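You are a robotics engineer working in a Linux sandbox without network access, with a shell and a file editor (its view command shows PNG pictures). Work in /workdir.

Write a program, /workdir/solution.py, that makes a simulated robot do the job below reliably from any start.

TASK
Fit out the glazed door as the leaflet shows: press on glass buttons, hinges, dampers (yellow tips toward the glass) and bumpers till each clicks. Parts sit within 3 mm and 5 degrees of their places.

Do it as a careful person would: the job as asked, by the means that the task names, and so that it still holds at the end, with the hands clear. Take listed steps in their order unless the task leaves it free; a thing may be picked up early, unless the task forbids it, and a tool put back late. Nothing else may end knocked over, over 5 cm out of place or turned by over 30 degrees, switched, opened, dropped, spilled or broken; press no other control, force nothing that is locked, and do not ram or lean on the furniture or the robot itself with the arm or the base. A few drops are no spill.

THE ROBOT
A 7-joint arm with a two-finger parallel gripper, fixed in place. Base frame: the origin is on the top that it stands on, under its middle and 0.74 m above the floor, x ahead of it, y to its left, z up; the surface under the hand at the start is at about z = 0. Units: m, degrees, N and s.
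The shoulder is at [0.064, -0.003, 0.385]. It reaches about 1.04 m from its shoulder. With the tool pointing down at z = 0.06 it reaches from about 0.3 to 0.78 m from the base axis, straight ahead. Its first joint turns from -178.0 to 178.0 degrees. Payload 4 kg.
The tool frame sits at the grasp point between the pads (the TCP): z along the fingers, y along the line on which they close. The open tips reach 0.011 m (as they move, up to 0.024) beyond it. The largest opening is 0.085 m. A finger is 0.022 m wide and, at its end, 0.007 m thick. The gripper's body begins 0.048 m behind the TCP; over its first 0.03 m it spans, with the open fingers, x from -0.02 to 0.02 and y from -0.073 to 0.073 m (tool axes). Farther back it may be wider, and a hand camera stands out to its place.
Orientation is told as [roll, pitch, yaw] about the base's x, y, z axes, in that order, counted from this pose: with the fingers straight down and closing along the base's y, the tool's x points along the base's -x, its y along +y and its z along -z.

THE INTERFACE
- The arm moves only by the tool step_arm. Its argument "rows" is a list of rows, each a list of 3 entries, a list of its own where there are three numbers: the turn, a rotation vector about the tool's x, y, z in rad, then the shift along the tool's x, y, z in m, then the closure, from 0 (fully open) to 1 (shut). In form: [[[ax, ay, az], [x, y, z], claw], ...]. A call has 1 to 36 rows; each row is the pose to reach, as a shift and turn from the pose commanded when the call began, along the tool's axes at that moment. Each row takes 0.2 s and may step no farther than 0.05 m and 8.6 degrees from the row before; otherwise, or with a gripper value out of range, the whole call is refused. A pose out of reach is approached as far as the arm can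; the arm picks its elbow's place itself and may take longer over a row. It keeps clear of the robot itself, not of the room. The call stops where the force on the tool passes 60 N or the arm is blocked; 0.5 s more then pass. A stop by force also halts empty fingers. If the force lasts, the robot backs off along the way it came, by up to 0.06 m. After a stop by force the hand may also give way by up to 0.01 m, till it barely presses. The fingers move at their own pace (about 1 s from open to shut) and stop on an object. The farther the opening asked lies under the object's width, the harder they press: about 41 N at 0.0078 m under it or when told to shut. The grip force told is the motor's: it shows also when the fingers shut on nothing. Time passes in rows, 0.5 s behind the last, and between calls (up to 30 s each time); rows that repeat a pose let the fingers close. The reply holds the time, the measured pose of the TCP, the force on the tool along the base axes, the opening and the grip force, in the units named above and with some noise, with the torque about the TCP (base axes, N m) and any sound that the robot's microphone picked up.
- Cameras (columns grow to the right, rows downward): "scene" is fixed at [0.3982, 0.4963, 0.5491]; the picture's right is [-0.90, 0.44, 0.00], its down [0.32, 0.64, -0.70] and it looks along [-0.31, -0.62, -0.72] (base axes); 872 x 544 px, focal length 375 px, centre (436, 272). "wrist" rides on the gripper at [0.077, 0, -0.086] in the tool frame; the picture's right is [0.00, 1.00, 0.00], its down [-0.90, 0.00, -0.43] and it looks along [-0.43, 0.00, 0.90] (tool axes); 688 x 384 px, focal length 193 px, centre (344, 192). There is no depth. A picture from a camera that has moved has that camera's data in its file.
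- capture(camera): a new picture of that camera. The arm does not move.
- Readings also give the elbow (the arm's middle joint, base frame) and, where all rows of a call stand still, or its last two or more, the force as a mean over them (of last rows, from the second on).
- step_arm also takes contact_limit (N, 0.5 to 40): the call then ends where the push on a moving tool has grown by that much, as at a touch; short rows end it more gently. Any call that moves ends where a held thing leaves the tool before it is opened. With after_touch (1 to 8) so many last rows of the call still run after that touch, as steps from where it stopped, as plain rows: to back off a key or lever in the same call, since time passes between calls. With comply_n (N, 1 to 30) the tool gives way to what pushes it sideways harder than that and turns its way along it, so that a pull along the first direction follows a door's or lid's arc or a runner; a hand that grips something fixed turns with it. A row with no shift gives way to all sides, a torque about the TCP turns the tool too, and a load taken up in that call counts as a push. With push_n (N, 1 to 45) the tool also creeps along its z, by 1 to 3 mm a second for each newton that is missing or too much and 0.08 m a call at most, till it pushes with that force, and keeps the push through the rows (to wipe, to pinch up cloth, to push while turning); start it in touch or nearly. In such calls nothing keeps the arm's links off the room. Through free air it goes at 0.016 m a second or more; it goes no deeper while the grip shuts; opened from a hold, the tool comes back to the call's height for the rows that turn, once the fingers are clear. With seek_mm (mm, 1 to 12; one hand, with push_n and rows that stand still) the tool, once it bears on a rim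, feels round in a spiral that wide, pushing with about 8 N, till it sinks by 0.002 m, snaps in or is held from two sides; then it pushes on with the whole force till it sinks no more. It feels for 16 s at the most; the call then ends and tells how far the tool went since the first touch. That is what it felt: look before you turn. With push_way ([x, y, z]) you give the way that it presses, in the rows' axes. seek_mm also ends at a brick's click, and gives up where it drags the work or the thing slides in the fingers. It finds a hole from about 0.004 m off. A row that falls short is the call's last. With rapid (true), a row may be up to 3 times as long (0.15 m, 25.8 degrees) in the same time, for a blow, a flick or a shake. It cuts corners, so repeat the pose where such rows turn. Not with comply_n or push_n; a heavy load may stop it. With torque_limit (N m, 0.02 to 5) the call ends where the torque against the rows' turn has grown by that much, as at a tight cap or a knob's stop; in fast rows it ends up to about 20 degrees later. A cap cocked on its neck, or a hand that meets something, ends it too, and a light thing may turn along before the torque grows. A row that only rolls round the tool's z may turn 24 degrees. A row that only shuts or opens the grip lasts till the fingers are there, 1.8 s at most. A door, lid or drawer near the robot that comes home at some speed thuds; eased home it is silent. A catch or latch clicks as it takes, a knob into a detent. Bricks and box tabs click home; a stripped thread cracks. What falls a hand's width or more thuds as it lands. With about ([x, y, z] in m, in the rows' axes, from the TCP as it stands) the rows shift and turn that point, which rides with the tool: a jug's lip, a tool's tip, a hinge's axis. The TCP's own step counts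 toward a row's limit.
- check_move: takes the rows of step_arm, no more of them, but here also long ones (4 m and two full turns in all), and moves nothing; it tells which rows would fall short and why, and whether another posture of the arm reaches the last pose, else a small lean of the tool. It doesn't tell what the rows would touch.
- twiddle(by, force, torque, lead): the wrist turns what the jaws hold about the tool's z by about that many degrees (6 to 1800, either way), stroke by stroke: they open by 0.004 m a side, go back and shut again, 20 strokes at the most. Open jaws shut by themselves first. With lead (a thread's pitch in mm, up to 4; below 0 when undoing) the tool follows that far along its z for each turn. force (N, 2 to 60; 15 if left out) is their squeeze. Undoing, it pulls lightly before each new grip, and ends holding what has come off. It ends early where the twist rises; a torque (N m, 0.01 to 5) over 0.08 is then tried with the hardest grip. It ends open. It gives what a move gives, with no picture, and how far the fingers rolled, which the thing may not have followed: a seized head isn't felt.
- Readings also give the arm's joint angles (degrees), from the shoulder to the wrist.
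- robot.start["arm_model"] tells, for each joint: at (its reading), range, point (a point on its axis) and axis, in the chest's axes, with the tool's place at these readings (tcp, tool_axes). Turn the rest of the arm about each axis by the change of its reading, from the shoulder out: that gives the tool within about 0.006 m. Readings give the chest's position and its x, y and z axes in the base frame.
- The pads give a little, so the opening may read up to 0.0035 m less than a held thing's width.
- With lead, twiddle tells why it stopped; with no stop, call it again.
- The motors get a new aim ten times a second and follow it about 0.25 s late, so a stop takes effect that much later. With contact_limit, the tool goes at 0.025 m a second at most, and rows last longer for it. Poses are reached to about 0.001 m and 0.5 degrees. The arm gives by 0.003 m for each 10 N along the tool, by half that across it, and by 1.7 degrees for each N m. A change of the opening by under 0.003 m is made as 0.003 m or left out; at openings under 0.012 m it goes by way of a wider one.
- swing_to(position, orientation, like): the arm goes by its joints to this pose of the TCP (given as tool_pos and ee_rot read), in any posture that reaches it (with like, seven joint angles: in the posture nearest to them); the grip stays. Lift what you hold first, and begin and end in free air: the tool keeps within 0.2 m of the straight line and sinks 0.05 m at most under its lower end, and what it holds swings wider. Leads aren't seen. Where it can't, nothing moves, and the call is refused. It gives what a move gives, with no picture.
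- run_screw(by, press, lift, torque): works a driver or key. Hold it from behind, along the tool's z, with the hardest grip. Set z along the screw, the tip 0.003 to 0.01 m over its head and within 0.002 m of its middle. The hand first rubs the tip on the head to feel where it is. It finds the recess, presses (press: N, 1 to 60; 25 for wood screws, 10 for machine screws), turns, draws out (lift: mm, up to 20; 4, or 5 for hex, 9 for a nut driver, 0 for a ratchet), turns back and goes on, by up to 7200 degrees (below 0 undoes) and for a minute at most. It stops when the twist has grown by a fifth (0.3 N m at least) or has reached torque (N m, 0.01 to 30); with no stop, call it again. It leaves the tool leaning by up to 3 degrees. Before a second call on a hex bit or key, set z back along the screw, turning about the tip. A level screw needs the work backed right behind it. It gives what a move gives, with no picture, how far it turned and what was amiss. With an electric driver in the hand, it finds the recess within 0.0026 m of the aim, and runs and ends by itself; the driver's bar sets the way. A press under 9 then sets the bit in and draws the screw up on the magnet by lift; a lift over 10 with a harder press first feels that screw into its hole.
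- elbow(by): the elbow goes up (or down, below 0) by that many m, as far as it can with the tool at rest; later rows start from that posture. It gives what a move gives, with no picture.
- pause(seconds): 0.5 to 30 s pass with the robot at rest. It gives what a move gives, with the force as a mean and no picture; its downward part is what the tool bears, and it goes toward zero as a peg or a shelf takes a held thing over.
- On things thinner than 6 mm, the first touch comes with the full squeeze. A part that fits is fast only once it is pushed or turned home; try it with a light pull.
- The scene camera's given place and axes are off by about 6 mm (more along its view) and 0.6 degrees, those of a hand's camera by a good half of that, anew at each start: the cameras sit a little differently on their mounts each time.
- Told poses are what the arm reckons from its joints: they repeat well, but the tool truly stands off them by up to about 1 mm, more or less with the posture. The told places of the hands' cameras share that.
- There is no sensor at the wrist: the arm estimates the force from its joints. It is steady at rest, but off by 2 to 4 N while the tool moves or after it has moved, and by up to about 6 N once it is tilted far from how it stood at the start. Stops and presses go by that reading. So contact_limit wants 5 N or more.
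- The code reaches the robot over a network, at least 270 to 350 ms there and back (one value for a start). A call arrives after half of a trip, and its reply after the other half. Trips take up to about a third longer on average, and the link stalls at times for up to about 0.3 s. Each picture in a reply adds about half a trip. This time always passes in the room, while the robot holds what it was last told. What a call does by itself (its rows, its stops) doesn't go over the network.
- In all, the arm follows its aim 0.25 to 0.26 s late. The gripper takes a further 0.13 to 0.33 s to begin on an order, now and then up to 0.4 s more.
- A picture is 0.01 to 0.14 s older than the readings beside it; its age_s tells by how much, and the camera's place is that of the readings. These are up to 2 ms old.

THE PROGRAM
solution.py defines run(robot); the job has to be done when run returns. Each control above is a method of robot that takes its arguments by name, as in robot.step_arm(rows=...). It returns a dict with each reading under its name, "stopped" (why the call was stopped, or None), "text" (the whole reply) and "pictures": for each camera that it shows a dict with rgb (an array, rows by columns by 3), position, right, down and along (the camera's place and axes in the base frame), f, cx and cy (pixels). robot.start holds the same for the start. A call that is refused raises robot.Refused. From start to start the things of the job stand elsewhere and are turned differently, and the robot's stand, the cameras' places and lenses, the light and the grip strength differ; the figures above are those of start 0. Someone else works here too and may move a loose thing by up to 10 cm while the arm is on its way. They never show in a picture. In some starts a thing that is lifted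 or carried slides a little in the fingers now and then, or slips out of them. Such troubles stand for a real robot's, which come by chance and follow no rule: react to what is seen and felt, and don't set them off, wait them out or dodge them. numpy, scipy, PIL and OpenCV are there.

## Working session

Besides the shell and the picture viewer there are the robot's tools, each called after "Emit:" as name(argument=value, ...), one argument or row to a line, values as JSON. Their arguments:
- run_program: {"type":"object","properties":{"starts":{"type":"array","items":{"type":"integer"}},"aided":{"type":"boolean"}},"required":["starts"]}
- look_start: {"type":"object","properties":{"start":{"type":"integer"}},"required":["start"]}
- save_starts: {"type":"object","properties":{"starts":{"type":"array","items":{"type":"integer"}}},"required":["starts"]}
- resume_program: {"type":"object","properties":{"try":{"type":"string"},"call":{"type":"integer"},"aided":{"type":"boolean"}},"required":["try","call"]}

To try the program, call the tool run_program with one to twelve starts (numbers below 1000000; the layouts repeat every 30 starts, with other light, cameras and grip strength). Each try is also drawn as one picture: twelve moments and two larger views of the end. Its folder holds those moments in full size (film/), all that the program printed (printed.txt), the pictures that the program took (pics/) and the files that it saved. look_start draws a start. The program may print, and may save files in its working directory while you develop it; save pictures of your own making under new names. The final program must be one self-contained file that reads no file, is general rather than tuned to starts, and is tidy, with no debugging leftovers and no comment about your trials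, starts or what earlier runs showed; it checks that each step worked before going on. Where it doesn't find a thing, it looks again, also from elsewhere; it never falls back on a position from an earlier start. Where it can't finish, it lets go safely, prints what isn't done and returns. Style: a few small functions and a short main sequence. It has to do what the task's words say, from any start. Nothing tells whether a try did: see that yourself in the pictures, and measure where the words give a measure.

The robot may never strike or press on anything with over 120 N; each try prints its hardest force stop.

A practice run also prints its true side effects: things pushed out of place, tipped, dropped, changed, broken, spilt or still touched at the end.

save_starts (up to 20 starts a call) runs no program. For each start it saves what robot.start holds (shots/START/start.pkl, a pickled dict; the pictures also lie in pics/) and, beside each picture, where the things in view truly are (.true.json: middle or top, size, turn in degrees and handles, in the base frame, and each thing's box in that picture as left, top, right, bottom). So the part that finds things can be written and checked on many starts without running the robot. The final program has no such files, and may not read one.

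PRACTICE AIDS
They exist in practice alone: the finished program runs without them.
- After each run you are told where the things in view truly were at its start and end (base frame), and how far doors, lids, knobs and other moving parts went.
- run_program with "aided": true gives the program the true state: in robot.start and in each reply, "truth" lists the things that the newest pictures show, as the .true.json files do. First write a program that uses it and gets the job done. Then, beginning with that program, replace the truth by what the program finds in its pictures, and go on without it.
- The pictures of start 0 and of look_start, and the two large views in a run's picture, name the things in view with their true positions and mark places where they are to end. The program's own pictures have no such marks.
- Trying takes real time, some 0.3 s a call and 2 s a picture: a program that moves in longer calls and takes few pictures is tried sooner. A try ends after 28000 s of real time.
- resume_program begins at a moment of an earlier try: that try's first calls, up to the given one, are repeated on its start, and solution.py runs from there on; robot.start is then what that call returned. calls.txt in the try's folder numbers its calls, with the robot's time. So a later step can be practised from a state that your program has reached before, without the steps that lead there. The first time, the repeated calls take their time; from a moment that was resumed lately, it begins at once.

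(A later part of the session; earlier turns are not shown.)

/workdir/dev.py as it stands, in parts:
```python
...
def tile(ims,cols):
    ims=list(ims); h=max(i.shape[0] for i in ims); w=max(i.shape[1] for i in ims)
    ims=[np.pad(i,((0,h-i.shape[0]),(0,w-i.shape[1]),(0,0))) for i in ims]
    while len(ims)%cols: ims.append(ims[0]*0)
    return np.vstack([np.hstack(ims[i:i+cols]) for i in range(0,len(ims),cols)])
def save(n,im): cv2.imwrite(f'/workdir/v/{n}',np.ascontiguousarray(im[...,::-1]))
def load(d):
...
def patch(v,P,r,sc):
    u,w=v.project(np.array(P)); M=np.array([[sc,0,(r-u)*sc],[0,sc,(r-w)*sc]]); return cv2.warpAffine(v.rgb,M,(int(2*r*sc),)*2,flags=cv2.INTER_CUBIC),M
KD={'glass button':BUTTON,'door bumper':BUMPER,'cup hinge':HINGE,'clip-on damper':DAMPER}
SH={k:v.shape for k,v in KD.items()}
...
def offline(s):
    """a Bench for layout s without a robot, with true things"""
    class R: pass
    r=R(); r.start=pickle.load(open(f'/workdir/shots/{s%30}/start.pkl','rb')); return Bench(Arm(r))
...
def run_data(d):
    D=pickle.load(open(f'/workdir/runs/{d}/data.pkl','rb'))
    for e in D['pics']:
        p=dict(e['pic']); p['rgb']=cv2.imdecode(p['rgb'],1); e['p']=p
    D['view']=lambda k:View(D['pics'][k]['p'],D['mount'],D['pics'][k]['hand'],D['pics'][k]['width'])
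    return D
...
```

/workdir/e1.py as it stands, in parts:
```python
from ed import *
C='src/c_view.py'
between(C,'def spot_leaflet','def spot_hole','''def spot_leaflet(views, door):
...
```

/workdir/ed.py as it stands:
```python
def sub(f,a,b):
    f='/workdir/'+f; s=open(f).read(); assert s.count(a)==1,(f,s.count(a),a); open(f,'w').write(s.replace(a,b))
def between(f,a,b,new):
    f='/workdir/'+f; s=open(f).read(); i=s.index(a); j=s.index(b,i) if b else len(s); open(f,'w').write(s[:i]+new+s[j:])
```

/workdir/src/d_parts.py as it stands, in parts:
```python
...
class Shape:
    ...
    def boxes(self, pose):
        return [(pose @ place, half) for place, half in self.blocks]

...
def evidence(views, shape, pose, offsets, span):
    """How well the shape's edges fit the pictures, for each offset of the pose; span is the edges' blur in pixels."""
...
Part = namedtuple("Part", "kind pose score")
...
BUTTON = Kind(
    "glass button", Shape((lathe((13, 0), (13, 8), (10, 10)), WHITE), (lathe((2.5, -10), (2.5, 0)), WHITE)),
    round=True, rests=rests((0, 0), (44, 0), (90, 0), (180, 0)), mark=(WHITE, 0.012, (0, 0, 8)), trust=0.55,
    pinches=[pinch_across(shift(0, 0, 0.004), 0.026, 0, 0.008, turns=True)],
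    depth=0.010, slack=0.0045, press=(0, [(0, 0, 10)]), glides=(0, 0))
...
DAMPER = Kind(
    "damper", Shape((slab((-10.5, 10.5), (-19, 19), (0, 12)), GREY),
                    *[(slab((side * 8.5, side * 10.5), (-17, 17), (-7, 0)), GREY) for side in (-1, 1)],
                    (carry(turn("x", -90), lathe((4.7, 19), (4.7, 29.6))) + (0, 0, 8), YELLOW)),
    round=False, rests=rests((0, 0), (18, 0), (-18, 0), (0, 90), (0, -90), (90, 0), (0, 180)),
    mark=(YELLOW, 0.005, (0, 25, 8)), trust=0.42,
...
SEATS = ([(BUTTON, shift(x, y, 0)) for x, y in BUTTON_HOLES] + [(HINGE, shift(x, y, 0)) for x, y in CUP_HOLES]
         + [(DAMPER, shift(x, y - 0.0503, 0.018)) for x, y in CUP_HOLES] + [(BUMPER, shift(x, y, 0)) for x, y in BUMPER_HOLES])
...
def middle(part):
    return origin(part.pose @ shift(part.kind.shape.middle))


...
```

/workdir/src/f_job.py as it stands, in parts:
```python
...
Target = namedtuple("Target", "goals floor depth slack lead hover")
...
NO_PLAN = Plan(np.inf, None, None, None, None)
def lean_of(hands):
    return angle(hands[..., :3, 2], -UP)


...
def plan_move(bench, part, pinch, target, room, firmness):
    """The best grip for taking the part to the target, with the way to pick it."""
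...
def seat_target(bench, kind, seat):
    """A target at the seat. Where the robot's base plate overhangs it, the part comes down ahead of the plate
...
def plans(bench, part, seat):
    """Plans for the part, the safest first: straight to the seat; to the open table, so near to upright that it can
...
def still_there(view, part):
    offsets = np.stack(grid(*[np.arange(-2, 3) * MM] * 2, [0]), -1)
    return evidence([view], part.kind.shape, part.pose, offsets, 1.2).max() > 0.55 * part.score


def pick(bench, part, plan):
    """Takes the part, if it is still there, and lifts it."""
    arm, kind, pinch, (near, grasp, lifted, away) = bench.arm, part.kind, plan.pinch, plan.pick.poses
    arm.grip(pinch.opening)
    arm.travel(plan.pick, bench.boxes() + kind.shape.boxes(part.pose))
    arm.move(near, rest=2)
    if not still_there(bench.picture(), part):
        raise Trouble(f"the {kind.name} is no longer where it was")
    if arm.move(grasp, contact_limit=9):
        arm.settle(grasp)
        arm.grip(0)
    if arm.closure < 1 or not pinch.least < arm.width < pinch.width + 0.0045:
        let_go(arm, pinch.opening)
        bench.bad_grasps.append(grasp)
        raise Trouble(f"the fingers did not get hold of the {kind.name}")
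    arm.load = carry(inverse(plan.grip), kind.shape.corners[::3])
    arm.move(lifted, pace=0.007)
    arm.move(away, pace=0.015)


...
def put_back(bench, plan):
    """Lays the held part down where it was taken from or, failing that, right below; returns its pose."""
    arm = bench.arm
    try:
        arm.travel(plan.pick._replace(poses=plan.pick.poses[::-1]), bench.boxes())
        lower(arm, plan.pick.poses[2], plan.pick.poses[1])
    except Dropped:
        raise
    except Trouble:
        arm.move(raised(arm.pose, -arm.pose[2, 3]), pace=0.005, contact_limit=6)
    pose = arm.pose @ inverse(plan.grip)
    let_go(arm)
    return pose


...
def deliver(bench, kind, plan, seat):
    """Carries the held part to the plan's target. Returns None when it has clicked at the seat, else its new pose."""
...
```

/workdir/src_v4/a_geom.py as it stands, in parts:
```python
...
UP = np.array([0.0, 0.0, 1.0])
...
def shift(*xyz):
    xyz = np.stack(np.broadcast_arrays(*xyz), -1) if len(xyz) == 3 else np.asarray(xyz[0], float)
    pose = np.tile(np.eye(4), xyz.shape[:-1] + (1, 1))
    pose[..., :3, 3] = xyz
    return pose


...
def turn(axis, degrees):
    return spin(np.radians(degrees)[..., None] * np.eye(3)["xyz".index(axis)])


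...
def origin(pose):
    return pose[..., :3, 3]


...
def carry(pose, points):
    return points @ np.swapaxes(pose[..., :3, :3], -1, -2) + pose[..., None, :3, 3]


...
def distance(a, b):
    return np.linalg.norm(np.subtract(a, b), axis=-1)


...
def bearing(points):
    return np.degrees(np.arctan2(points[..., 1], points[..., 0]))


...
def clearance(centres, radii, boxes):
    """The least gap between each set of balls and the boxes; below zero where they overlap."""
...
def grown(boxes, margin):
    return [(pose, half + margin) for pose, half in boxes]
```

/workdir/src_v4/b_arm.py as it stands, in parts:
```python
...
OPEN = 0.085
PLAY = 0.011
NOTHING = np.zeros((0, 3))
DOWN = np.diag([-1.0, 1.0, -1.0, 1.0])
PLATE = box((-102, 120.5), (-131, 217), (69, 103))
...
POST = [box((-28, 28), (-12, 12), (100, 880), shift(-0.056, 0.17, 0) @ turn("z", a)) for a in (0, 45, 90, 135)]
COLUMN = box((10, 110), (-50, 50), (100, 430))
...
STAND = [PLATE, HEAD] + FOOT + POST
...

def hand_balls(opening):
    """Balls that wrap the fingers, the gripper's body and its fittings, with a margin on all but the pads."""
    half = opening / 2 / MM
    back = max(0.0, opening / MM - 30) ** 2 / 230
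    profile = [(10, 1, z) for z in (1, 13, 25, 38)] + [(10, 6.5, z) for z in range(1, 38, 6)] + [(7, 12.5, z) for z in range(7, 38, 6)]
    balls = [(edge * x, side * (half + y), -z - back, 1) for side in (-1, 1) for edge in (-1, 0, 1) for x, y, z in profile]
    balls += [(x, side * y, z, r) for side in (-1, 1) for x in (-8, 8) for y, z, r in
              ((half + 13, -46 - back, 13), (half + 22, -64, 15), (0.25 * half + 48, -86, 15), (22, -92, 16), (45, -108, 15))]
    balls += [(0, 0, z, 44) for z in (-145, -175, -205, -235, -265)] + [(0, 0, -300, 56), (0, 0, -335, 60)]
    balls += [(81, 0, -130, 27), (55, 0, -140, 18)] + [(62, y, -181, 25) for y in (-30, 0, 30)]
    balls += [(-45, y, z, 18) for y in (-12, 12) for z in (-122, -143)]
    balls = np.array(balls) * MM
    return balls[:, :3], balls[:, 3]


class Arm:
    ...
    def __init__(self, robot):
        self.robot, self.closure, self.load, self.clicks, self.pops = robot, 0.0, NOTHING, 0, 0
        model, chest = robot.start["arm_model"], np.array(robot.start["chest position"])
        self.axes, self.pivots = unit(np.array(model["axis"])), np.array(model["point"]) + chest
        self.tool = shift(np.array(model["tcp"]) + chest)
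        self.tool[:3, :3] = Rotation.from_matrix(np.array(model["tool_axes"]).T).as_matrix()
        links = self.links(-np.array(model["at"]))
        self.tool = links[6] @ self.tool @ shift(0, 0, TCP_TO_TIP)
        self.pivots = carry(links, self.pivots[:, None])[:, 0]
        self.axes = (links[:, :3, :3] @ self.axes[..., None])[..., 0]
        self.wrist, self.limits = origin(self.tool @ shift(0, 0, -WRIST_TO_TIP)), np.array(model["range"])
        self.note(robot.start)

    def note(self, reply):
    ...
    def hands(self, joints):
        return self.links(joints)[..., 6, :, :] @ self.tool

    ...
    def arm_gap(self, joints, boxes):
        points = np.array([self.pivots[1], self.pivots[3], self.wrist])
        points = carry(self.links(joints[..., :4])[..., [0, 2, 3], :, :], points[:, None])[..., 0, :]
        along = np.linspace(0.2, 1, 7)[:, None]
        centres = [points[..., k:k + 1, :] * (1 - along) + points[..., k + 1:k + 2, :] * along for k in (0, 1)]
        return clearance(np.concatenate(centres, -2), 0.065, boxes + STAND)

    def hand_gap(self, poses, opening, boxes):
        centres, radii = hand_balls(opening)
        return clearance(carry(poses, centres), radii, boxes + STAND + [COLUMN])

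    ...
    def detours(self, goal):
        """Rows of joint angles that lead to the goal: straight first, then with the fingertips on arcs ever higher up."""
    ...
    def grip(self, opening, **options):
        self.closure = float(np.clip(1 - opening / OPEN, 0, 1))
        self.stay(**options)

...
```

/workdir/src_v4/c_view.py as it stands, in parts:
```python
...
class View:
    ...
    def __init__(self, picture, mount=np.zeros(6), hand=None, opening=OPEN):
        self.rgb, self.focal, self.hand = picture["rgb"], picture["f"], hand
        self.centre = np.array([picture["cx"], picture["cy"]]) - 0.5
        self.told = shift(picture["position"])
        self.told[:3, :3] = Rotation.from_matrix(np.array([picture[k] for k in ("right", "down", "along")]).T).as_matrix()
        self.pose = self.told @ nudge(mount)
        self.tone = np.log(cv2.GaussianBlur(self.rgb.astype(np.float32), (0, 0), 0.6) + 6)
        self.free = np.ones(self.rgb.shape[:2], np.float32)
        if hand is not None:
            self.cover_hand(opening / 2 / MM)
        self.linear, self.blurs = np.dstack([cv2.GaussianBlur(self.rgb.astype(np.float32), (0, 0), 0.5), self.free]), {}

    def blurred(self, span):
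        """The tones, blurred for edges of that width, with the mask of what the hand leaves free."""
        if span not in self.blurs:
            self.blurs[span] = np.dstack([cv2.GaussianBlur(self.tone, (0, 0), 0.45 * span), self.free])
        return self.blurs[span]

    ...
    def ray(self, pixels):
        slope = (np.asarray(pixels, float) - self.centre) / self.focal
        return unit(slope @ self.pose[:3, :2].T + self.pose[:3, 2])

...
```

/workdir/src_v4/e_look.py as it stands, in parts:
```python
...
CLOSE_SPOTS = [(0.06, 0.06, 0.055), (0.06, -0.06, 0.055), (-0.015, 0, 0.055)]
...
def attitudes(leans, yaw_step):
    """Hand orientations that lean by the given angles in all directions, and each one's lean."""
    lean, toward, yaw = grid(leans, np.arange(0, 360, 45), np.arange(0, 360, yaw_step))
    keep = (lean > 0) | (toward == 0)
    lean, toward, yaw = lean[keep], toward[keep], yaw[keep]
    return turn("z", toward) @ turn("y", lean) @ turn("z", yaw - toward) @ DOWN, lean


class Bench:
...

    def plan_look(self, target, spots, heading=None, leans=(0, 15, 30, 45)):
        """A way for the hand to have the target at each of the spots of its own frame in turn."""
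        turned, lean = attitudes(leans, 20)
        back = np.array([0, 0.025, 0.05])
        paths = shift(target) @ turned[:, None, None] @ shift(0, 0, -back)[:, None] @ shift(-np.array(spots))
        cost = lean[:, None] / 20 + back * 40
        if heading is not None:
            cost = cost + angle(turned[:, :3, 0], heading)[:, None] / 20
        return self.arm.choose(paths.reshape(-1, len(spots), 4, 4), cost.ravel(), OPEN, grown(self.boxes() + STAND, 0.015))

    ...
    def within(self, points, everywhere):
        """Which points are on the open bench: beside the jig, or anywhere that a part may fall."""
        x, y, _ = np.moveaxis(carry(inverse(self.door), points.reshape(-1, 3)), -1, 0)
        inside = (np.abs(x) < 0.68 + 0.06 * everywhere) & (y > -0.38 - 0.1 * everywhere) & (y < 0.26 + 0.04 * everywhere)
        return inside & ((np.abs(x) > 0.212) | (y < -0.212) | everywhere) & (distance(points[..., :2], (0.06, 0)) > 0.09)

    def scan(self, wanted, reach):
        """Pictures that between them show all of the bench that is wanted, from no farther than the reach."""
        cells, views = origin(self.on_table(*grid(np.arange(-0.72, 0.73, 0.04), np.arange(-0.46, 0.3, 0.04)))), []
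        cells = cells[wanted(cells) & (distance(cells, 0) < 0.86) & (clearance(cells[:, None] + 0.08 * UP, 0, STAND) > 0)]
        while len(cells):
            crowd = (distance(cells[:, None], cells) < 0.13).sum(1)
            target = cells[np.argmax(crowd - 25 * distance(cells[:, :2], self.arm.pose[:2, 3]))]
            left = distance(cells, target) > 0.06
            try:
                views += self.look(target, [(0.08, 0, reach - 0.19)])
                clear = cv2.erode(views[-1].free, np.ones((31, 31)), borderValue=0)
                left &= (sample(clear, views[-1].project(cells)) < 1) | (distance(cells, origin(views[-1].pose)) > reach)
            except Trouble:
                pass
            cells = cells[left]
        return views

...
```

View /workdir/runs/046_start21/film.png

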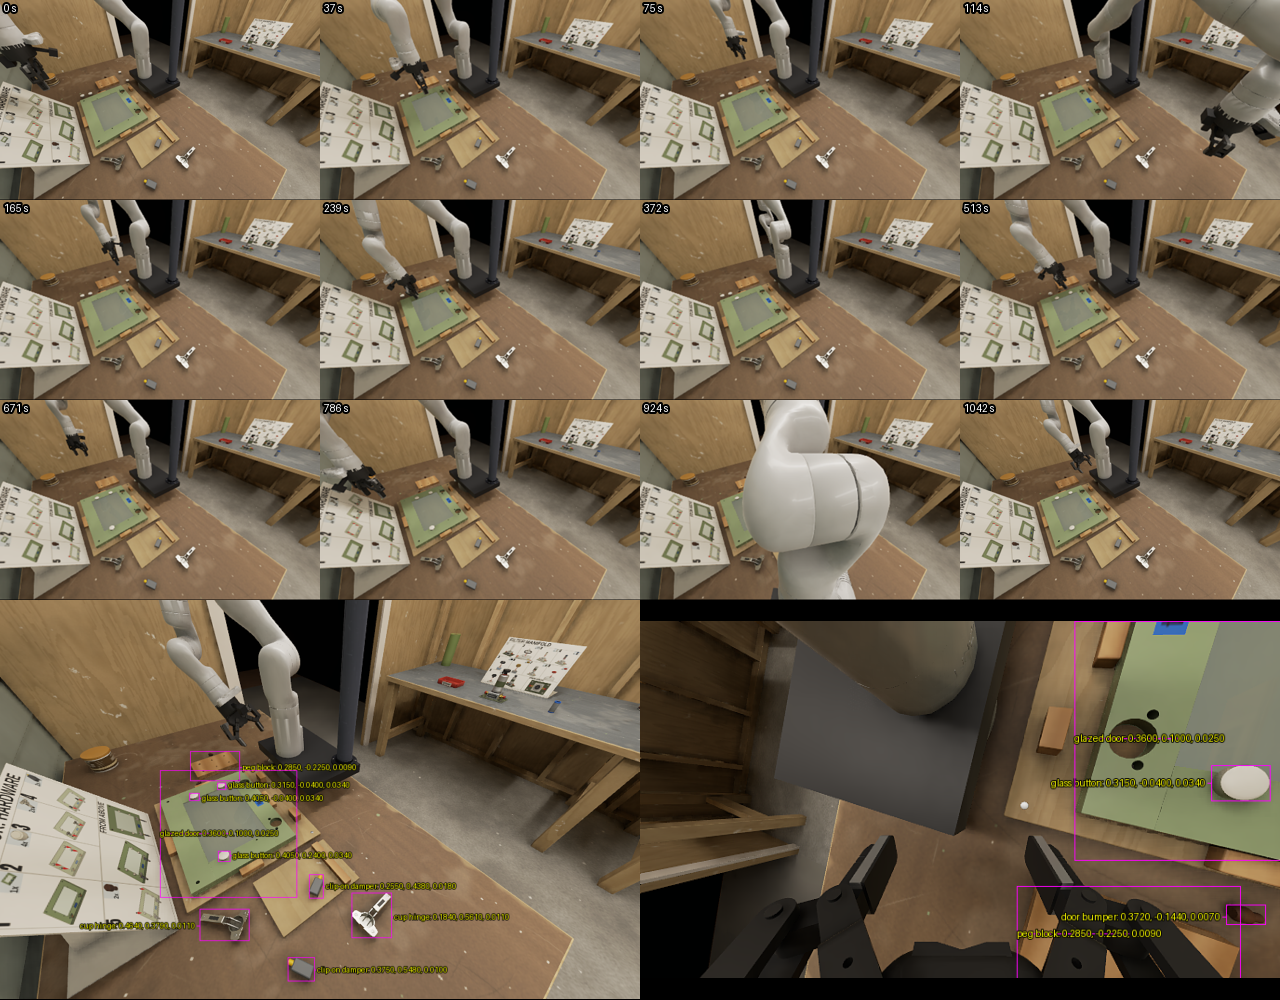

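```bash
cd /workdir && awk '/DONE damper/{c++} c==1' runs/045_start10/log.txt | grep -v "plan seat inf" | cut -c1-150; grep -A12 "seen damper" runs/042_start10/log.txt | cut -c1-150; grep -B3 -A8 "no longer" runs/046_start21/log.txt | cut -c1-200; python seq.py damper 027 033 037 04 | cut -c1-200
cat > t.py <<'E'
from dev import *
D=run_data('046_start21'); ims=[]
for k,p in enumerate(D['pics']):
    T=[t for t in p['truth'] or [] if t['name']=='glass button' and distance(t['centre'][:2],(.09,-.104))<.02]
    if T and p['t']>600 or p['t']>1020:
        v=D['view'](k); print(k,p['t'],p['tag'],T[0]['centre'] if T else None,origin(v.pose)); ims.append(patch(v,(.09,-.104,.01),80,2)[0])
save('a.png',tile(ims[:12],4))
E
OMP_NUM_THREADS=1 python t.py
```

```text
[994 c489 r531] DONE damper
[1006 c496 r538] seen damper [0.098 0.324 0.017] tilt 0 score 0.66 err [-0.3 -0.9 -1.2] true tilt 0 yaw -33.0
[1006 c496 r545]   plan seat 4.9 room 0.004 0.25 leans 35 35 grip [ 0.  20.8  0.4]
[1045 c513 r558]   held w 0.0224 top 0.1 err [-0.3 -0.3  0.1] true tilt 1 yaw -45.0 my tilt 0
[1050 c516 r560]   lowered [ 0.1 30.9  3.2  0.4  0.2 -0.2] None
[1053 c517 r562]   slid in True [-0.4  0.6  3.1 -0.2  0.1  0.2]
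[1060 c522 r567]   lowered [ 0.3  0.4  0.9 -0.3  0.2  0. ] None
[1062 c523 r568]   push 22  F 22.7 w 0.0224  snap [ 0.1  0.2 -0.8 -0.8  0.2  0. ]
[1064 c524 r569]   open 8  F 0.1 w 0.0283   -5.7
[1080 c531 r575]   door moved [-0.2 -0.3  0.1] [([-0.6, 0.3], 0.17)]
[194 c67 r81] seen damper [0.004 0.338 0.018] tilt 0 score 0.66 err [-0.8  0.5 -0.3] true tilt 0 yaw -17.0
[194 c67 r84]   plan seat inf room 0.004 0.25
[194 c67 r86]   plan seat inf room 0.0015 0.25
[194 c67 r88]   plan seat 4.2 room 0.004 0.25 leans 35 35 grip [ 0.  19.8  0.4]
[238 c86 r106]   held w 0.0224 top 0.101 err [ 0.2 -0.3  0.4] true tilt 0 yaw -45.0 my tilt 0
[247 c91 r110]   lowered [ 0.  30.2  1.4 -0.   0.   0.2] None
[253 c93 r112]   lowered [0.1 0.9 1.9 0.2 0.1 0. ] None
[259 c98 r116]   lowered [0.1 0.9 2.  0.2 0.1 0. ] None
[262 c99 r117]   push 22  F 22.6 w 0.0224  snap [ 0.1  1.4 -0.7 -0.7 -0.   0.2]
[263 c100 r118]   open 8  F 0.2 w 0.0283   -6.0
[279 c107 r123]   door moved [ 0.1  0.4 -0. ] [([-0.7, -0.7], -0.03)]
[279 c107 r123] DONE damper
[318 c157 r147] seen glass button [ 0.145 -0.147  0.01 ] tilt 0 score 0.61 err [ 55.1 -42.7  -0. ] true tilt 0 yaw 125.0
[318 c157 r151]   plan seat 1.8 room 0.004 0.45 leans 25 25 grip [0.  9.5 1.3]
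[329 c161 r154]   near False [0.097] err [ 55.1 -42.7  -0. ] true tilt 0 yaw 125.0
[329 c161 r154]   ! pick the glass button is no longer where it was
[345 c171 r161] seen glass button [ 0.141 -0.128  0.009] tilt 44 score 0.11 err [ 51.5 -23.8  -0.9] true tilt 0 yaw 125.0
[358 c178 r167]   scan 2
[372 c185 r177] seen glass button [-0.006 -0.12   0.013] tilt 90 score 0.17 err [-96.3 -15.6   3. ] true tilt 0 yaw 125.0
[388 c194 r186] seen glass button [ 0.092 -0.101  0.009] tilt 44 score 0.43 err [ 2.4  3.3 -1. ] true tilt 0 yaw 125.0
[423 c213 r198]   scan 5
[437 c220 r207] seen glass button [ 0.48  -0.162  0.01 ] tilt 0 score 0.96 err [ 0.1  0.1 -0. ] true tilt 0 yaw 85.0
[437 c220 r212]   plan seat 1.9 room 0.004 0.45 leans 15 15 grip [ 0.   8.2 -0.5]
[465 c232 r223]   held w 0.0256 top 0.091 err [ 1.2 -0.5  1. ] true tilt 0 yaw 112.0 my tilt 0
027_start0/ L0 [-0.4  0.2 -1.7] t0 |low 0.6 |p22 SNAP 1.,2.3,-0.5
027_start0/ L45 [ 0.6  1.4 -3.7] t2 |low 0.2 |p22 1.,-0.2,-3.4 |p32 1.,-0.2,-3.4 |low 0.2 |p22 SNAP 0.8,2.9,-2.9
027_start1/ L25 [-1.1 -0.1 -0.4] t1 |low 0.7 |p22 SNAP 0.3,0.9,-0.4
027_start1/ L30 [-0.5 -0.3  0.3] t6 |low 8.7 |p14 0.9,0.,1. |p22 0.8,-0.3,0.6 |p32 SNAP 1.3,0.1,-1.4
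027_start5/ L25 [ 0.9 -0.3 -2.3] t0 |low 0.2 |p22 SNAP 0.5,1.1,-2.2
027_start5/ L10 [ 0.2  0.6 -1.1] t0 |low 0.8 |p22 SNAP -0.3,1.1,-0.6
027_start6/ L10 [-1.5 -0.7 -0.6] t1 |low 0.4 |p22 SNAP 0.4,1.,-1.
027_start6/ L25 [-0.3 -0.2  0.5] t1 |low 6.1 |p14 SNAP 0.9,0.9,-0.2
033_start2/ L10 [ 0.4  0.3 -0.7] t0 |low 0.5 |p22 SNAP -0.3,1.4,-1.
033_start2/ L25 [ 0.3 -0.3 -0.1] t0 |low 0.5 |p22 SNAP 0.2,1.9,-0.6
033_start3/ L20 [ 0.3  0.6 -0.5] t0 |low 0.6 |p22 SNAP -0.6,1.3,-0.6
033_start3/ L15 [ 1.2 -0.  -1.2] t0 |low 0.6 |p22 -0.2,0.2,-1. |p32 -0.2,0.2,-1.1 |low 0.4 |p22 SNAP -0.3,3.,-0.8
033_start7/ L30 [ 0.6  0.  -1.8] t1 |low -0.2 |p22 -0.4,0.1,-1.6 |p32 -0.4,0.1,-1.7 |low 0.1 |p22 SNAP -0.4,3.1,-1.5
033_start7/ L25 [ 0.5  0.5 -1.9] t0 |low -0.2 |p22 SNAP -0.2,0.4,-2.
033_start8/ L10 [ 0.2  0.6 -0.8] t0 |low 5.3 |p14 -0.1,-0.2,-0.1 |p22 SNAP -0.3,1.8,-0.9
033_start8/ L25 [ 0.5  1.  -0.3] t0 |low 0.2 |p22 SNAP -0.8,2.,-1.2
033_start9/ L35 [-0.1  0.5  1.3] t1 |low 3.4 |p22 SNAP -0.8,2.1,1.9
033_start9/ L30 [ 1.9 -0.5 -2.4] t0 |low -0.4 |p22 -0.2,0.4,-2.1 |p32 -0.2,0.3,-2.1 |low 0.4 |p22 SNAP 0.2,3.9,-1.8
037_start10 L15 [-0.6  0.2 -0.7] t1 |low 0.5 |p22 SNAP -0.4,2.,-1.
042_start10 L35 [ 0.2 -0.3  0.4] t0 |low 1.4 |low 1.9 |low 2. |p22 SNAP 0.1,1.4,-0.7
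043_start17 L15 [ 0.1 -0.2  1. ] t0 |low 0.7 |p22 SNAP 0.7,1.1,-0.4
043_start17 L35 [0.3 0.1 1.8] t0 |low 7.5 |p14 0.5,30.1,-4. |low -0.2 |low 0.4 |p22 -0.2,-0.1,-0.9 |p32 -0.1,-0.7,-6.2 |low 0.7 |p22 0.3,0.7,-6. |p32 0.2,0.6,-6. |low -5.7 |p22 0.1,-0.1,-6.5 |p32 0.1,
043_start17 L35 [-1.3  0.4 -1.9] t5 |low 1.3 |low 0.6 |low 0.7 |p22 0.1,-0.2,-1.9 |p32 -0.3,-0.7,-5.2 |low 0.1 |p22 -0.1,0.1,-5. |p32 0.,-0.2,-6.2 |low -6.1 |p22 -0.2,-0.2,-6.4 |p32 -0.1,-0.3,-6.4 |lo
043_start28 L0 [-2.1 -0.3 -1.3] t1 |low 0.4 |p22 SNAP 0.6,0.3,-0.9
043_start28 L60 [ 2.9 -1.6 -2.9] t4 |low 8.5 |p14 -0.4,4.7,8. |low -0.7 |low -0.2 |p22 -0.6,-0.8,-0.7 |p32 -0.5,-1.,-1.1 |low -0.2 |p22 -0.6,3.3,-1. |p32 -0.6,3.2,-1.1 |low -0.3 |p22 0.4,-2.2,-1.2 |p3
043_start28 L30 [-0.3 -0.4 -1.6] t0 |low 3.1 |low 2.9 |low 0.8 |p22 SNAP -0.1,-0.2,-0.5
043_start4/ L5 [ 0.9 -0.  -2. ] t0 |low -0.3 |p22 SNAP 0.7,0.7,-1.6
043_start4/ L30 [ 1.2 -0.5 -2.8] t4 |low 0.1 |p22 0.6,0.9,-1.6 |p32 SNAP 0.7,1.1,-3.1
043_start8/ L20 [ 0.5 -1.9  0.1] t13 |low 10.1 |p14 -2.6,-0.5,7.3 |p14 2.5 SNAP 0.4,-0.3,-1.6
043_start8/ L30 [-0.1  1.4 -0.3] t0 |low 0.9 |p22 SNAP -0.2,0.6,-0.3
043_start9/ L45 [-0.7  0.5 -2.4] t2 |low 0.4 |p22 SNAP 0.1,0.1,-1.9
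043_start9/ L30 [ 0.9 -0.2 -1.3] t1 |low 0.2 |p22 SNAP -0.3,1.6,-1.5
045_start10 L20 [ 0.3 -0.2 -2. ] t1 |low 0.3 |p22 SNAP -0.3,0.8,-1.
045_start10 L35 [-0.3 -0.3  0.1] t1 |low 3.2 |low 0.9 |p22 SNAP 0.1,0.2,-0.8
045_start11 L0 [0.3 0.2 0.1] t0 |low 3.9 |p22 SNAP 0.6,0.2,2.5
045_start11 L20 [-0.1 -0.6 -1. ] t0 |low 0.7 |p22 SNAP -0.2,0.1,-0.5
045_start12 L10 [0.2 1.2 0.7] t1 |low 2.3 |p22 SNAP -0.4,0.5,0.7
045_start12 L30 [ 0.1 -0.3 -0.3] t0 |low 3.2 |p22 SNAP 0.6,1.5,-0.6
045_start13 L25 [-0.1 -0.2 -1.8] t0 |low 0.3 |p22 SNAP -0.2,-0.6,-1.1
045_start13 L25 [ 0.3  0.1 -0.9] t1 |low 1.1 |p22 SNAP -0.5,0.3,-0.5
045_start14 L20 [-0.3 -0.1  0.2] t6 |low 1.5 |p22 SNAP -0.,-0.4,-0.7
045_start14 L30 [0.1 0.6 0.8] t5 |low 8.9 |p14 0.1,0.1,8.5 |p22 2.5 -1.7,-3.6,1.4 |p22 -1.5,-3.5,0.6 |p32 -1.2,-3.5,0.2 |regrip |low 1.2 |p22 SNAP 0.,2.6,0.
045_start15 L5 [-0.4 -0.1 -1.1] t0 |low 0. |p22 SNAP 0.,-0.4,-1.5
045_start15 L35 [ 1.4  0.7 -1.4] t0 |low 2.2 |low 0.5 |p22 SNAP 0.1,0.8,-1.6
046_start16 L15 [ 0.   0.  -0.1] t0 |low 1.1 |p22 SNAP 0.6,1.2,-0.2
046_start16 L30 [-0.5 -0.4 -0.5] t0 |low 0.9 |p22 SNAP 0.4,-0.1,-0.3
046_start17 L20 [-0.2 -0.1  0.2] t0 |low 0.4 |p22 SNAP 1.1,0.1,-1.2
046_start17 L35 [0.9 1.2 1.3] t2 |low 1.4 |low 0.9 |p22 0.1,0.5,-0.2 |p32 -0.1,0.,-0.9 |regrip |low 0.4 |p22 0.1,1.3,-4.1 |p32 0.1,0.6,-8.1 |low 0.9 |p22 -0.3,0.5,-8. |p32 -0.2,0.4,-8.1 |low -7.5 |p22
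046_start17 L35 [0.3 0.7 1.5] t0 |low 1.2 |low 1.2 |p22 -0.4,1.8,-0.1 |p32 -0.4,1.7,0. |regrip |low -0.2 |p22 0.1,0.8,-2.9 |p32 0.1,0.4,-6. |low 1.1 |p22 0.2,1.5,-5.8 |p32 0.1,1.3,-7.6 |low -4.2 |p22 
046_start18 L15 [ 1.  -0.6  1. ] t1 |low 2.6 |p22 SNAP 0.2,1.,1.1
046_start18 L30 [ 1.  -0.3  1.2] t1 |low 2.8 |p22 SNAP -0.4,0.7,1.6
046_start19 L15 [ 1.2  0.  -0.8] t1 |low -0.1 |p22 SNAP -0.5,1.1,-1.2
046_start19 L30 [ 0.5 -0.3 -1.4] t4 |low 2.3 |p22 SNAP -0.5,0.1,-2.1
046_start20 L30 [ 1.3  0.6 -1. ] t1 |low 0.2 |p22 SNAP -0.6,1.2,-0.9
046_start20 L15 [ 1.2 -0.1 -1.9] t0 |low -0.2 |p22 SNAP -0.1,1.8,-1.6
70 602.9 inspect [0.09, -0.104, 0.01] [0.462 0.211 0.195]
71 605.8 inspect [0.09, -0.104, 0.01] [0.343 0.233 0.195]
72 608.5 inspect [0.09, -0.104, 0.01] [0.39  0.149 0.195]
73 631.1 follow_door [0.09, -0.104, 0.01] [0.303 0.032 0.281]
74 636.2 scan [0.09, -0.104, 0.01] [0.382 0.061 0.266]
75 641.8 scan [0.09, -0.104, 0.01] [0.418 0.422 0.267]
76 646.8 scan [0.09, -0.104, 0.01] [0.099 0.582 0.266]
77 651.8 scan [0.09, -0.104, 0.01] [0.1   0.371 0.256]
78 661.2 scan [0.09, -0.104, 0.01] [ 0.262 -0.14   0.265]
79 666.7 scan [0.09, -0.104, 0.01] [ 0.062 -0.262  0.265]
80 672.1 scan [0.09, -0.104, 0.01] [ 0.302 -0.5    0.266]
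81 677.1 scan [0.09, -0.104, 0.01] [ 0.539 -0.258  0.265]
82 681.8 scan [0.09, -0.104, 0.01] [ 0.581 -0.458  0.266]
83 687.0 scan [0.09, -0.104, 0.01] [ 0.103 -0.58   0.267]
84 691.1 scan [0.09, -0.104, 0.01] [-0.058 -0.542  0.266]
85 696.4 scan [0.09, -0.104, 0.01] [-0.059 -0.264  0.266]
86 711.8 scan [0.09, -0.104, 0.01] [0.578 0.297 0.266]
87 716.5 scan [0.09, -0.104, 0.01] [0.379 0.657 0.266]
88 720.9 scan [0.09, -0.104, 0.01] [0.021 0.777 0.266]
89 727.4 scan [0.09, -0.104, 0.01] [-0.098  0.458  0.265]
90 736.7 scan [0.09, -0.104, 0.01] [0.183 0.179 0.265]
91 745.5 scan [0.09, -0.104, 0.01] [0.58  0.455 0.266]
92 749.7 scan [0.09, -0.104, 0.01] [0.572 0.527 0.257]
93 753.4 scan [0.09, -0.104, 0.01] [0.494 0.607 0.257]
94 757.7 scan [0.09, -0.104, 0.01] [0.373 0.688 0.257]
95 762.8 scan [0.09, -0.104, 0.01] [0.292 0.729 0.257]
96 768.2 scan [0.09, -0.104, 0.01] [0.144 0.498 0.266]
97 773.0 scan [0.09, -0.104, 0.01] [-0.049  0.271  0.256]
98 778.3 scan [0.09, -0.104, 0.01] [0.191 0.108 0.256]
99 787.8 scan [0.09, -0.104, 0.01] [0.617 0.057 0.266]
100 799.1 scan [0.09, -0.104, 0.01] [ 0.539 -0.579  0.266]
101 809.0 scan [0.09, -0.104, 0.01] [-0.1   -0.183  0.266]
102 838.0 locate [0.09, -0.104, 0.01] [0.328 0.112 0.193]
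103 840.8 locate [0.09, -0.104, 0.01] [0.21  0.135 0.211]
104 843.5 locate [0.09, -0.104, 0.01] [0.257 0.051 0.218]
105 848.4 locate [0.09, -0.104, 0.01] [0.327 0.092 0.193]
106 851.0 locate [0.09, -0.104, 0.01] [0.211 0.114 0.212]
107 853.6 locate [0.09, -0.104, 0.01] [0.256 0.032 0.218]
108 857.9 scan [0.09, -0.104, 0.01] [0.261 0.101 0.265]
109 863.6 scan [0.09, -0.104, 0.01] [0.458 0.382 0.266]
110 868.7 scan [0.09, -0.104, 0.01] [0.139 0.543 0.266]
111 873.2 scan [0.09, -0.104, 0.01] [0.068 0.391 0.256]
112 882.5 scan [0.09, -0.104, 0.01] [ 0.264 -0.139  0.266]
113 888.1 scan [0.09, -0.104, 0.01] [ 0.062 -0.263  0.267]
114 893.6 scan [0.09, -0.104, 0.01] [ 0.302 -0.5    0.266]
115 898.5 scan [0.09, -0.104, 0.01] [ 0.54  -0.258  0.265]
116 903.6 scan [0.09, -0.104, 0.01] [0.537 0.14  0.266]
117 909.2 scan [0.09, -0.104, 0.01] [0.418 0.617 0.266]
118 914.0 scan [0.09, -0.104, 0.01] [0.021 0.736 0.266]
119 918.6 scan [0.09, -0.104, 0.01] [-0.019  0.749  0.256]
120 923.2 scan [0.09, -0.104, 0.01] [0.332 0.689 0.257]
121 928.9 scan [0.09, -0.104, 0.01] [0.223 0.379 0.266]
122 940.9 scan [0.09, -0.104, 0.01] [ 0.022 -0.538  0.267]
123 949.9 scan [0.09, -0.104, 0.01] [-0.058 -0.262  0.266]
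124 957.4 scan [0.09, -0.104, 0.01] [ 0.54  -0.498  0.267]
125 962.0 scan [0.09, -0.104, 0.01] [ 0.579 -0.578  0.265]
126 967.5 scan [0.09, -0.104, 0.01] [ 0.262 -0.578  0.266]
127 971.9 scan [0.09, -0.104, 0.01] [-0.017 -0.62   0.266]
128 985.3 scan [0.09, -0.104, 0.01] [0.111 0.266 0.258]
129 990.1 scan [0.09, -0.104, 0.01] [-0.048  0.268  0.257]
130 995.8 scan [0.09, -0.104, 0.01] [0.578 0.377 0.266]
131 1005.8 scan [0.09, -0.104, 0.01] [0.262 0.747 0.257]
132 1036.5 locate [0.09, -0.104, 0.01] [ 0.109 -0.175  0.217]
133 1039.1 locate [0.09, -0.104, 0.01] [ 0.22  -0.147  0.182]
134 1041.7 locate [0.09, -0.104, 0.01] [ 0.156 -0.094  0.23 ]
```

View /workdir/v/a.png

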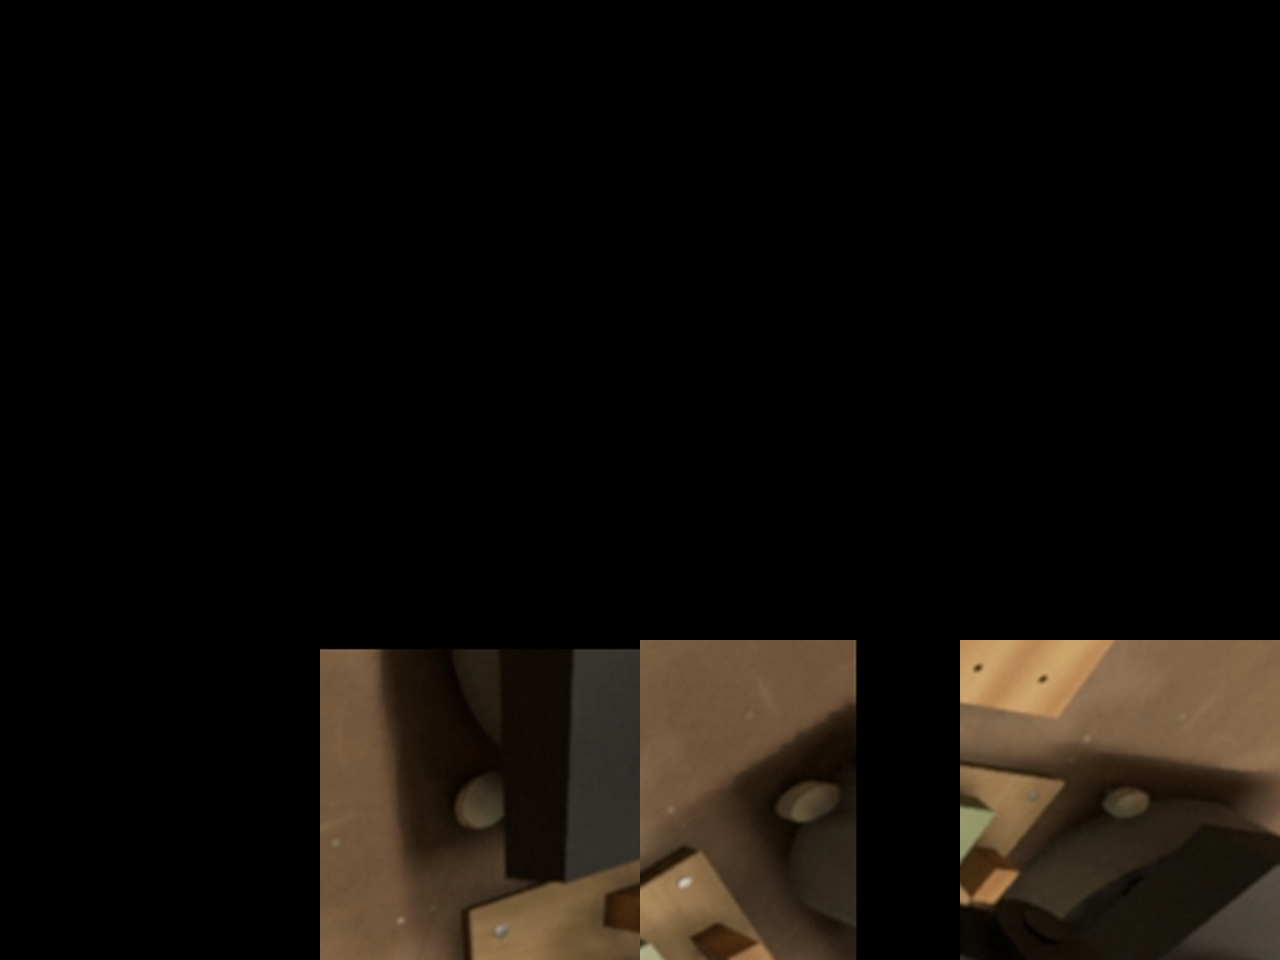

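```bash
cd /workdir && cat > t.py <<'E'
from dev import *
D=pickle.load(open('runs/046_start17/data.pkl','rb'))
e=[e for e in D['ev'] if e['what']=='plan' and e['kind']=='damper' and e['ok']][-1]
b=offline(17); b.door=D['door']; b.leaflet=D['leaflet']; b.boxes=lambda room=0:e['boxes']; b.arm.joints=e['joints']
part=Part(DAMPER,e['pose'],1); T=Target(*e['target'])
plan=plan_move(b,part,DAMPER.pinches[1],T,.004,.25); print(plan.cost,b.arm.joints,plan.pick.joints)
arm=b.arm; arm.width=.0285
def gaps(goal,B):
    for corners in arm.detours(goal):
        steps = np.concatenate([np.linspace(a, b, 3 + int(np.abs(b - a).max() / 3)) for a, b in zip(corners, corners[1:])]); poses=arm.hands(steps)
        G=np.array([arm.hand_gap(poses, arm.width, B), 3 * arm.arm_gap(steps, B),clearance(carry(poses, arm.load), 0, B + STAND)])
        k=G[0].argmin(); c,r=hand_balls(arm.width); AB=B+STAND+[COLUMN]; w=np.argmin([clearance(carry(poses[k],c),r,[x]) for x in AB])
        print(len(corners),(G.min(1)*1e3).round(),(G.argmin(1)/len(steps)).round(2),(G[:,[0,-1]].min(0)*1e3).round(),w-len(B),origin(poses[k]),steps[k].round())
gaps(plan.pick.joints,e['boxes']+DAMPER.shape.boxes(part.pose))
print(arm.limits.T)
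E
OMP_NUM_THREADS=1 python t.py
```

```text
6.829187541652526 [ 87.9  66.7 -27.9  63.   15.   62.4  10.3] [162.881  77.031  60.     86.558 -34.661  44.318 106.413]
3 [ -51. -222.   inf] [0.61 0.47 0.  ] [39. 33.] -44 [-0.108  0.442 -0.052] [134.  73.  26.  77. -15.  51.  69.]
5 [  31. -221.   inf] [0.66 0.45 0.  ] [39. 33.] -1 [-0.131  0.507  0.053] [139.  62.  36.  81. -21.  49.  80.]
5 [  33. -230.   inf] [0.98 0.51 0.  ] [39. 33.] -1 [-0.146  0.511  0.045] [163.  77.  60.  87. -35.  44. 106.]
5 [  33. -228.   inf] [0.98 0.52 0.  ] [39. 33.] -1 [-0.146  0.511  0.045] [163.  77.  60.  87. -35.  44. 106.]
5 [  33. -226.   inf] [0.98 0.5  0.  ] [39. 33.] -1 [-0.146  0.511  0.045] [163.  77.  60.  87. -35.  44. 106.]
5 [  33. -226.   inf] [0.98 0.51 0.  ] [39. 33.] -1 [-0.146  0.511  0.045] [163.  77.  60.  87. -35.  44. 106.]
5 [  33. -231.   inf] [0.98 0.51 0.  ] [39. 33.] -1 [-0.146  0.511  0.045] [163.  77.  60.  87. -35.  44. 106.]
5 [  33. -229.   inf] [0.98 0.53 0.  ] [39. 33.] -1 [-0.146  0.511  0.045] [163.  77.  60.  87. -35.  44. 106.]
5 [  33. -227.   inf] [0.98 0.55 0.  ] [39. 33.] -1 [-0.146  0.511  0.045] [163.  77.  60.  87. -35.  44. 106.]
5 [  33. -227.   inf] [0.98 0.52 0.  ] [39. 33.] -1 [-0.146  0.511  0.045] [163.  77.  60.  87. -35.  44. 106.]
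5 [  33. -224.   inf] [0.98 0.48 0.  ] [39. 33.] -1 [-0.146  0.511  0.045] [163.  77.  60.  87. -35.  44. 106.]
5 [  33. -226.   inf] [0.99 0.51 0.  ] [39. 33.] -1 [-0.146  0.511  0.045] [163.  77.  60.  87. -35.  44. 106.]
5 [  33. -228.   inf] [0.99 0.62 0.  ] [39. 33.] -1 [-0.146  0.511  0.045] [163.  77.  60.  87. -35.  44. 106.]
5 [  33. -225.   inf] [0.99 0.69 0.  ] [39. 33.] -1 [-0.146  0.511  0.045] [163.  77.  60.  87. -35.  44. 106.]
5 [  33. -230.   inf] [0.99 0.72 0.  ] [39. 33.] -1 [-0.146  0.511  0.045] [163.  77.  60.  87. -35.  44. 106.]
[[-175. -126. -175.    2. -175. -117. -175.]
 [ 175.  126.  175.  145.  175.  117.  175.]]
```

```bash
cd /workdir && python - <<'E'
from ed import *
# the post
sub('src/b_arm.py','''        self.note(robot.start)
''','''        self.limits[0, 1] = bearing(origin(POST[0][0]) - self.pivots[1])
        self.note(robot.start)
''')
sub('src/b_arm.py','np.array(model["range"])','np.array(model["range"], float)')
# the plate's shade
sub('src/b_arm.py','''def hand_balls(opening):''','''def screened(eye, points):
    """Whether the robot's base plate hides each of the points from the eye."""
    (place, half), = grown([PLATE], 0.002)
    low, high = ((origin(place) + side * half - eye) / (points - eye + 1e-9) for side in (-1, 1))
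    near, far = np.minimum(low, high).max(-1), np.maximum(low, high).min(-1)
    return (near < far) & (near < 1) & (far > 0)


def hand_balls(opening):''')
sub('src/b_arm.py','''PLAY = 0.011
''','''PLAY = 0.011
CAMERA = shift(0.077, 0, -0.111)
''')
sub('src/c_view.py','''        self.free = np.ones(self.rgb.shape[:2], np.float32)
''','''        rays = self.ray(np.indices(self.rgb.shape[1::-1]).T)
        self.free = np.ascontiguousarray(~screened(origin(self.pose), origin(self.pose) + rays), np.float32)
''')
sub('src/c_view.py','with the mask of what the hand leaves free','with the mask of what the robot leaves free')
between('src/e_look.py','    def plan_look(','        if heading is not None','''    def plan_look(self, target, spots, heading=None, leans=(0, 15, 30, 45, 60)):
        """A way for the hand to have the target at each of the spots of its own frame in turn, and in plain sight."""
        turned, lean = attitudes(leans, 20)
        back = np.arange(5) * 0.025
        paths = shift(target) @ turned[:, None, None] @ shift(0, 0, -back)[:, None] @ shift(-np.array(spots))
        around = target + origin(turn("z", np.arange(0, 360, 45)) @ shift(0.02, 0, 0))
        cost = lean[:, None] / 20 + back * 40 + 15 * screened(origin(paths @ CAMERA)[..., None, :], around).mean((2, 3))
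''')
sub('src/e_look.py','''        return inside & ((np.abs(x) > 0.212) | (y < -0.212) | everywhere) & (distance(points[..., :2], (0.06, 0)) > 0.09)
''','''        plain = ((np.abs(x) > 0.212) | (y < -0.212)) & ~screened(points + UP, points)
        return inside & (plain | everywhere) & (distance(points[..., :2], (0.06, 0)) > 0.09)
''')
sub('src/e_look.py',''' & (distance(cells, 0) < 0.86) & (clearance(cells[:, None] + 0.08 * UP, 0, STAND) > 0)]''',''' & (distance(cells, 0) < 0.86)]''')
sub('src/f_job.py','''    return evidence([view], part.kind.shape, part.pose, offsets, 1.2).max() > 0.55 * part.score
''','''    hidden = screened(origin(view.pose), carry(part.pose, part.kind.shape.points)).mean()
    return hidden > 0.4 or evidence([view], part.kind.shape, part.pose, offsets, 1.2).max() > 0.55 * part.score
''')
# bad grasps
sub('src/f_job.py','''        bench.bad_grasps.append(grasp)
''','')
sub('src/f_job.py','''            pick(bench, part, plan)
            bench.bad_grasps.clear()
            pose = deliver(bench, kind, plan, seat)
''','''            bench.bad_grasps.append(plan.pick.poses[1])
            pick(bench, part, plan)
            pose = deliver(bench, kind, plan, seat)
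            bench.bad_grasps.clear()
''')
sub('src/f_job.py','''    except Dropped:
        arm.grip(0.02)
''','''    except Dropped:
        arm.grip(0.02)
        bench.bad_grasps.clear()
''')
E
cat > t.py <<'E'
from dev import *
D=run_data('046_start21'); sv=[e for e in D['ev'] if e['what']=='survey'][0]
t=time.time(); v=D['view'](79); print('view',time.time()-t); save('a.png',tile([(D['view'](k).rgb*(.4+.6*D['view'](k).free[...,None])).astype(np.uint8) for k in (78,79,133,134)],2))
b=offline(21); b.door=D['door']; b.leaflet=D['leaflet']; b.boards=sv['boards']; print(b.arm.limits[0])
seat=seat_target(b,BUTTON,b.door@SEATS[3][1])
for xy in ((.09,-.104),(.04,-.11),(-.02,-.08),(-.06,0),(.03,.13),(-.03,.19),(.09,.19),(-.07,.1)):
    part=Part(BUTTON,shift(*xy,.01),1); t=time.time()
    w=b.plan_look(middle(part),CLOSE_SPOTS); w2=b.plan_look(middle(part)*(1,1,0),[(.08,0,.13)])
    f=lambda w:None if w.poses is None else (round(w.cost,1),round(lean_of(w.poses[0])),screened(origin(w.poses@CAMERA),middle(part)),distance(origin(w.poses@CAMERA),middle(part)))
    print(xy,f(w),f(w2),round(time.time()-t,1)); t=time.time()
    plan=next((p for p in plans(b,part,seat) if p is not NO_PLAN),None)
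    print('   ',None if plan is None else (round(plan.cost,1),plan.target.floor>.02,round(lean_of(plan.pick.poses[1])),origin(plan.grip)*1e3),round(time.time()-t,1))
E
OMP_NUM_THREADS=1 python t.py
```

```text
view 0.1019735336303711
[-175.     123.502]
(0.09, -0.104) (np.float64(4.6), 60, array([False, False, False]), array([0.201, 0.201, 0.212])) (np.float64(2.6), 45, array([False]), array([0.234])) 0.5
    (np.float64(6.1), np.True_, 60, array([-0.   , -9.87 ,  6.096])) 6.0
(0.04, -0.11) (np.float64(4.6), 60, array([False, False, False]), array([0.201, 0.201, 0.212])) (np.float64(1.9), 30, array([False]), array([0.232])) 0.3
    (np.float64(6.8), np.True_, 65, array([-0.   , -9.65 ,  6.948])) 3.9
(-0.02, -0.08) (np.float64(5.6), 60, array([False, False, False]), array([0.225, 0.225, 0.235])) (np.float64(2.8), 45, array([False]), array([0.234])) 0.2
    None 118.0
(-0.06, 0) (np.float64(7.7), 60, array([False, False, False]), array([0.273, 0.273, 0.281])) (np.float64(3.7), 45, array([False]), array([0.234])) 0.4
    None 118.0
(0.03, 0.13) (np.float64(7.5), 60, array([False, False, False]), array([0.249, 0.249, 0.258])) (np.float64(3.6), 60, array([False]), array([0.236])) 0.2
    None 112.2
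(-0.03, 0.19) (np.float64(5.3), 60, array([False, False, False]), array([0.201, 0.201, 0.212])) (np.float64(2.8), 45, array([False]), array([0.234])) 0.3
    (np.float64(5.7), np.False_, 60, array([ 0.   , -6.495,  0.25 ])) 11.4
(0.09, 0.19) (np.float64(4.8), 45, array([False, False, False]), array([0.225, 0.225, 0.235])) (np.float64(2.7), 45, array([False]), array([0.234])) 0.3
    (np.float64(5.1), np.False_, 55, array([ 0.   , -6.144, -0.302])) 13.2
(-0.07, 0.1) (np.float64(7.1), 60, array([False, False, False]), array([0.249, 0.249, 0.258])) (np.float64(3.4), 45, array([False]), array([0.234])) 0.5
    None 123.9
```

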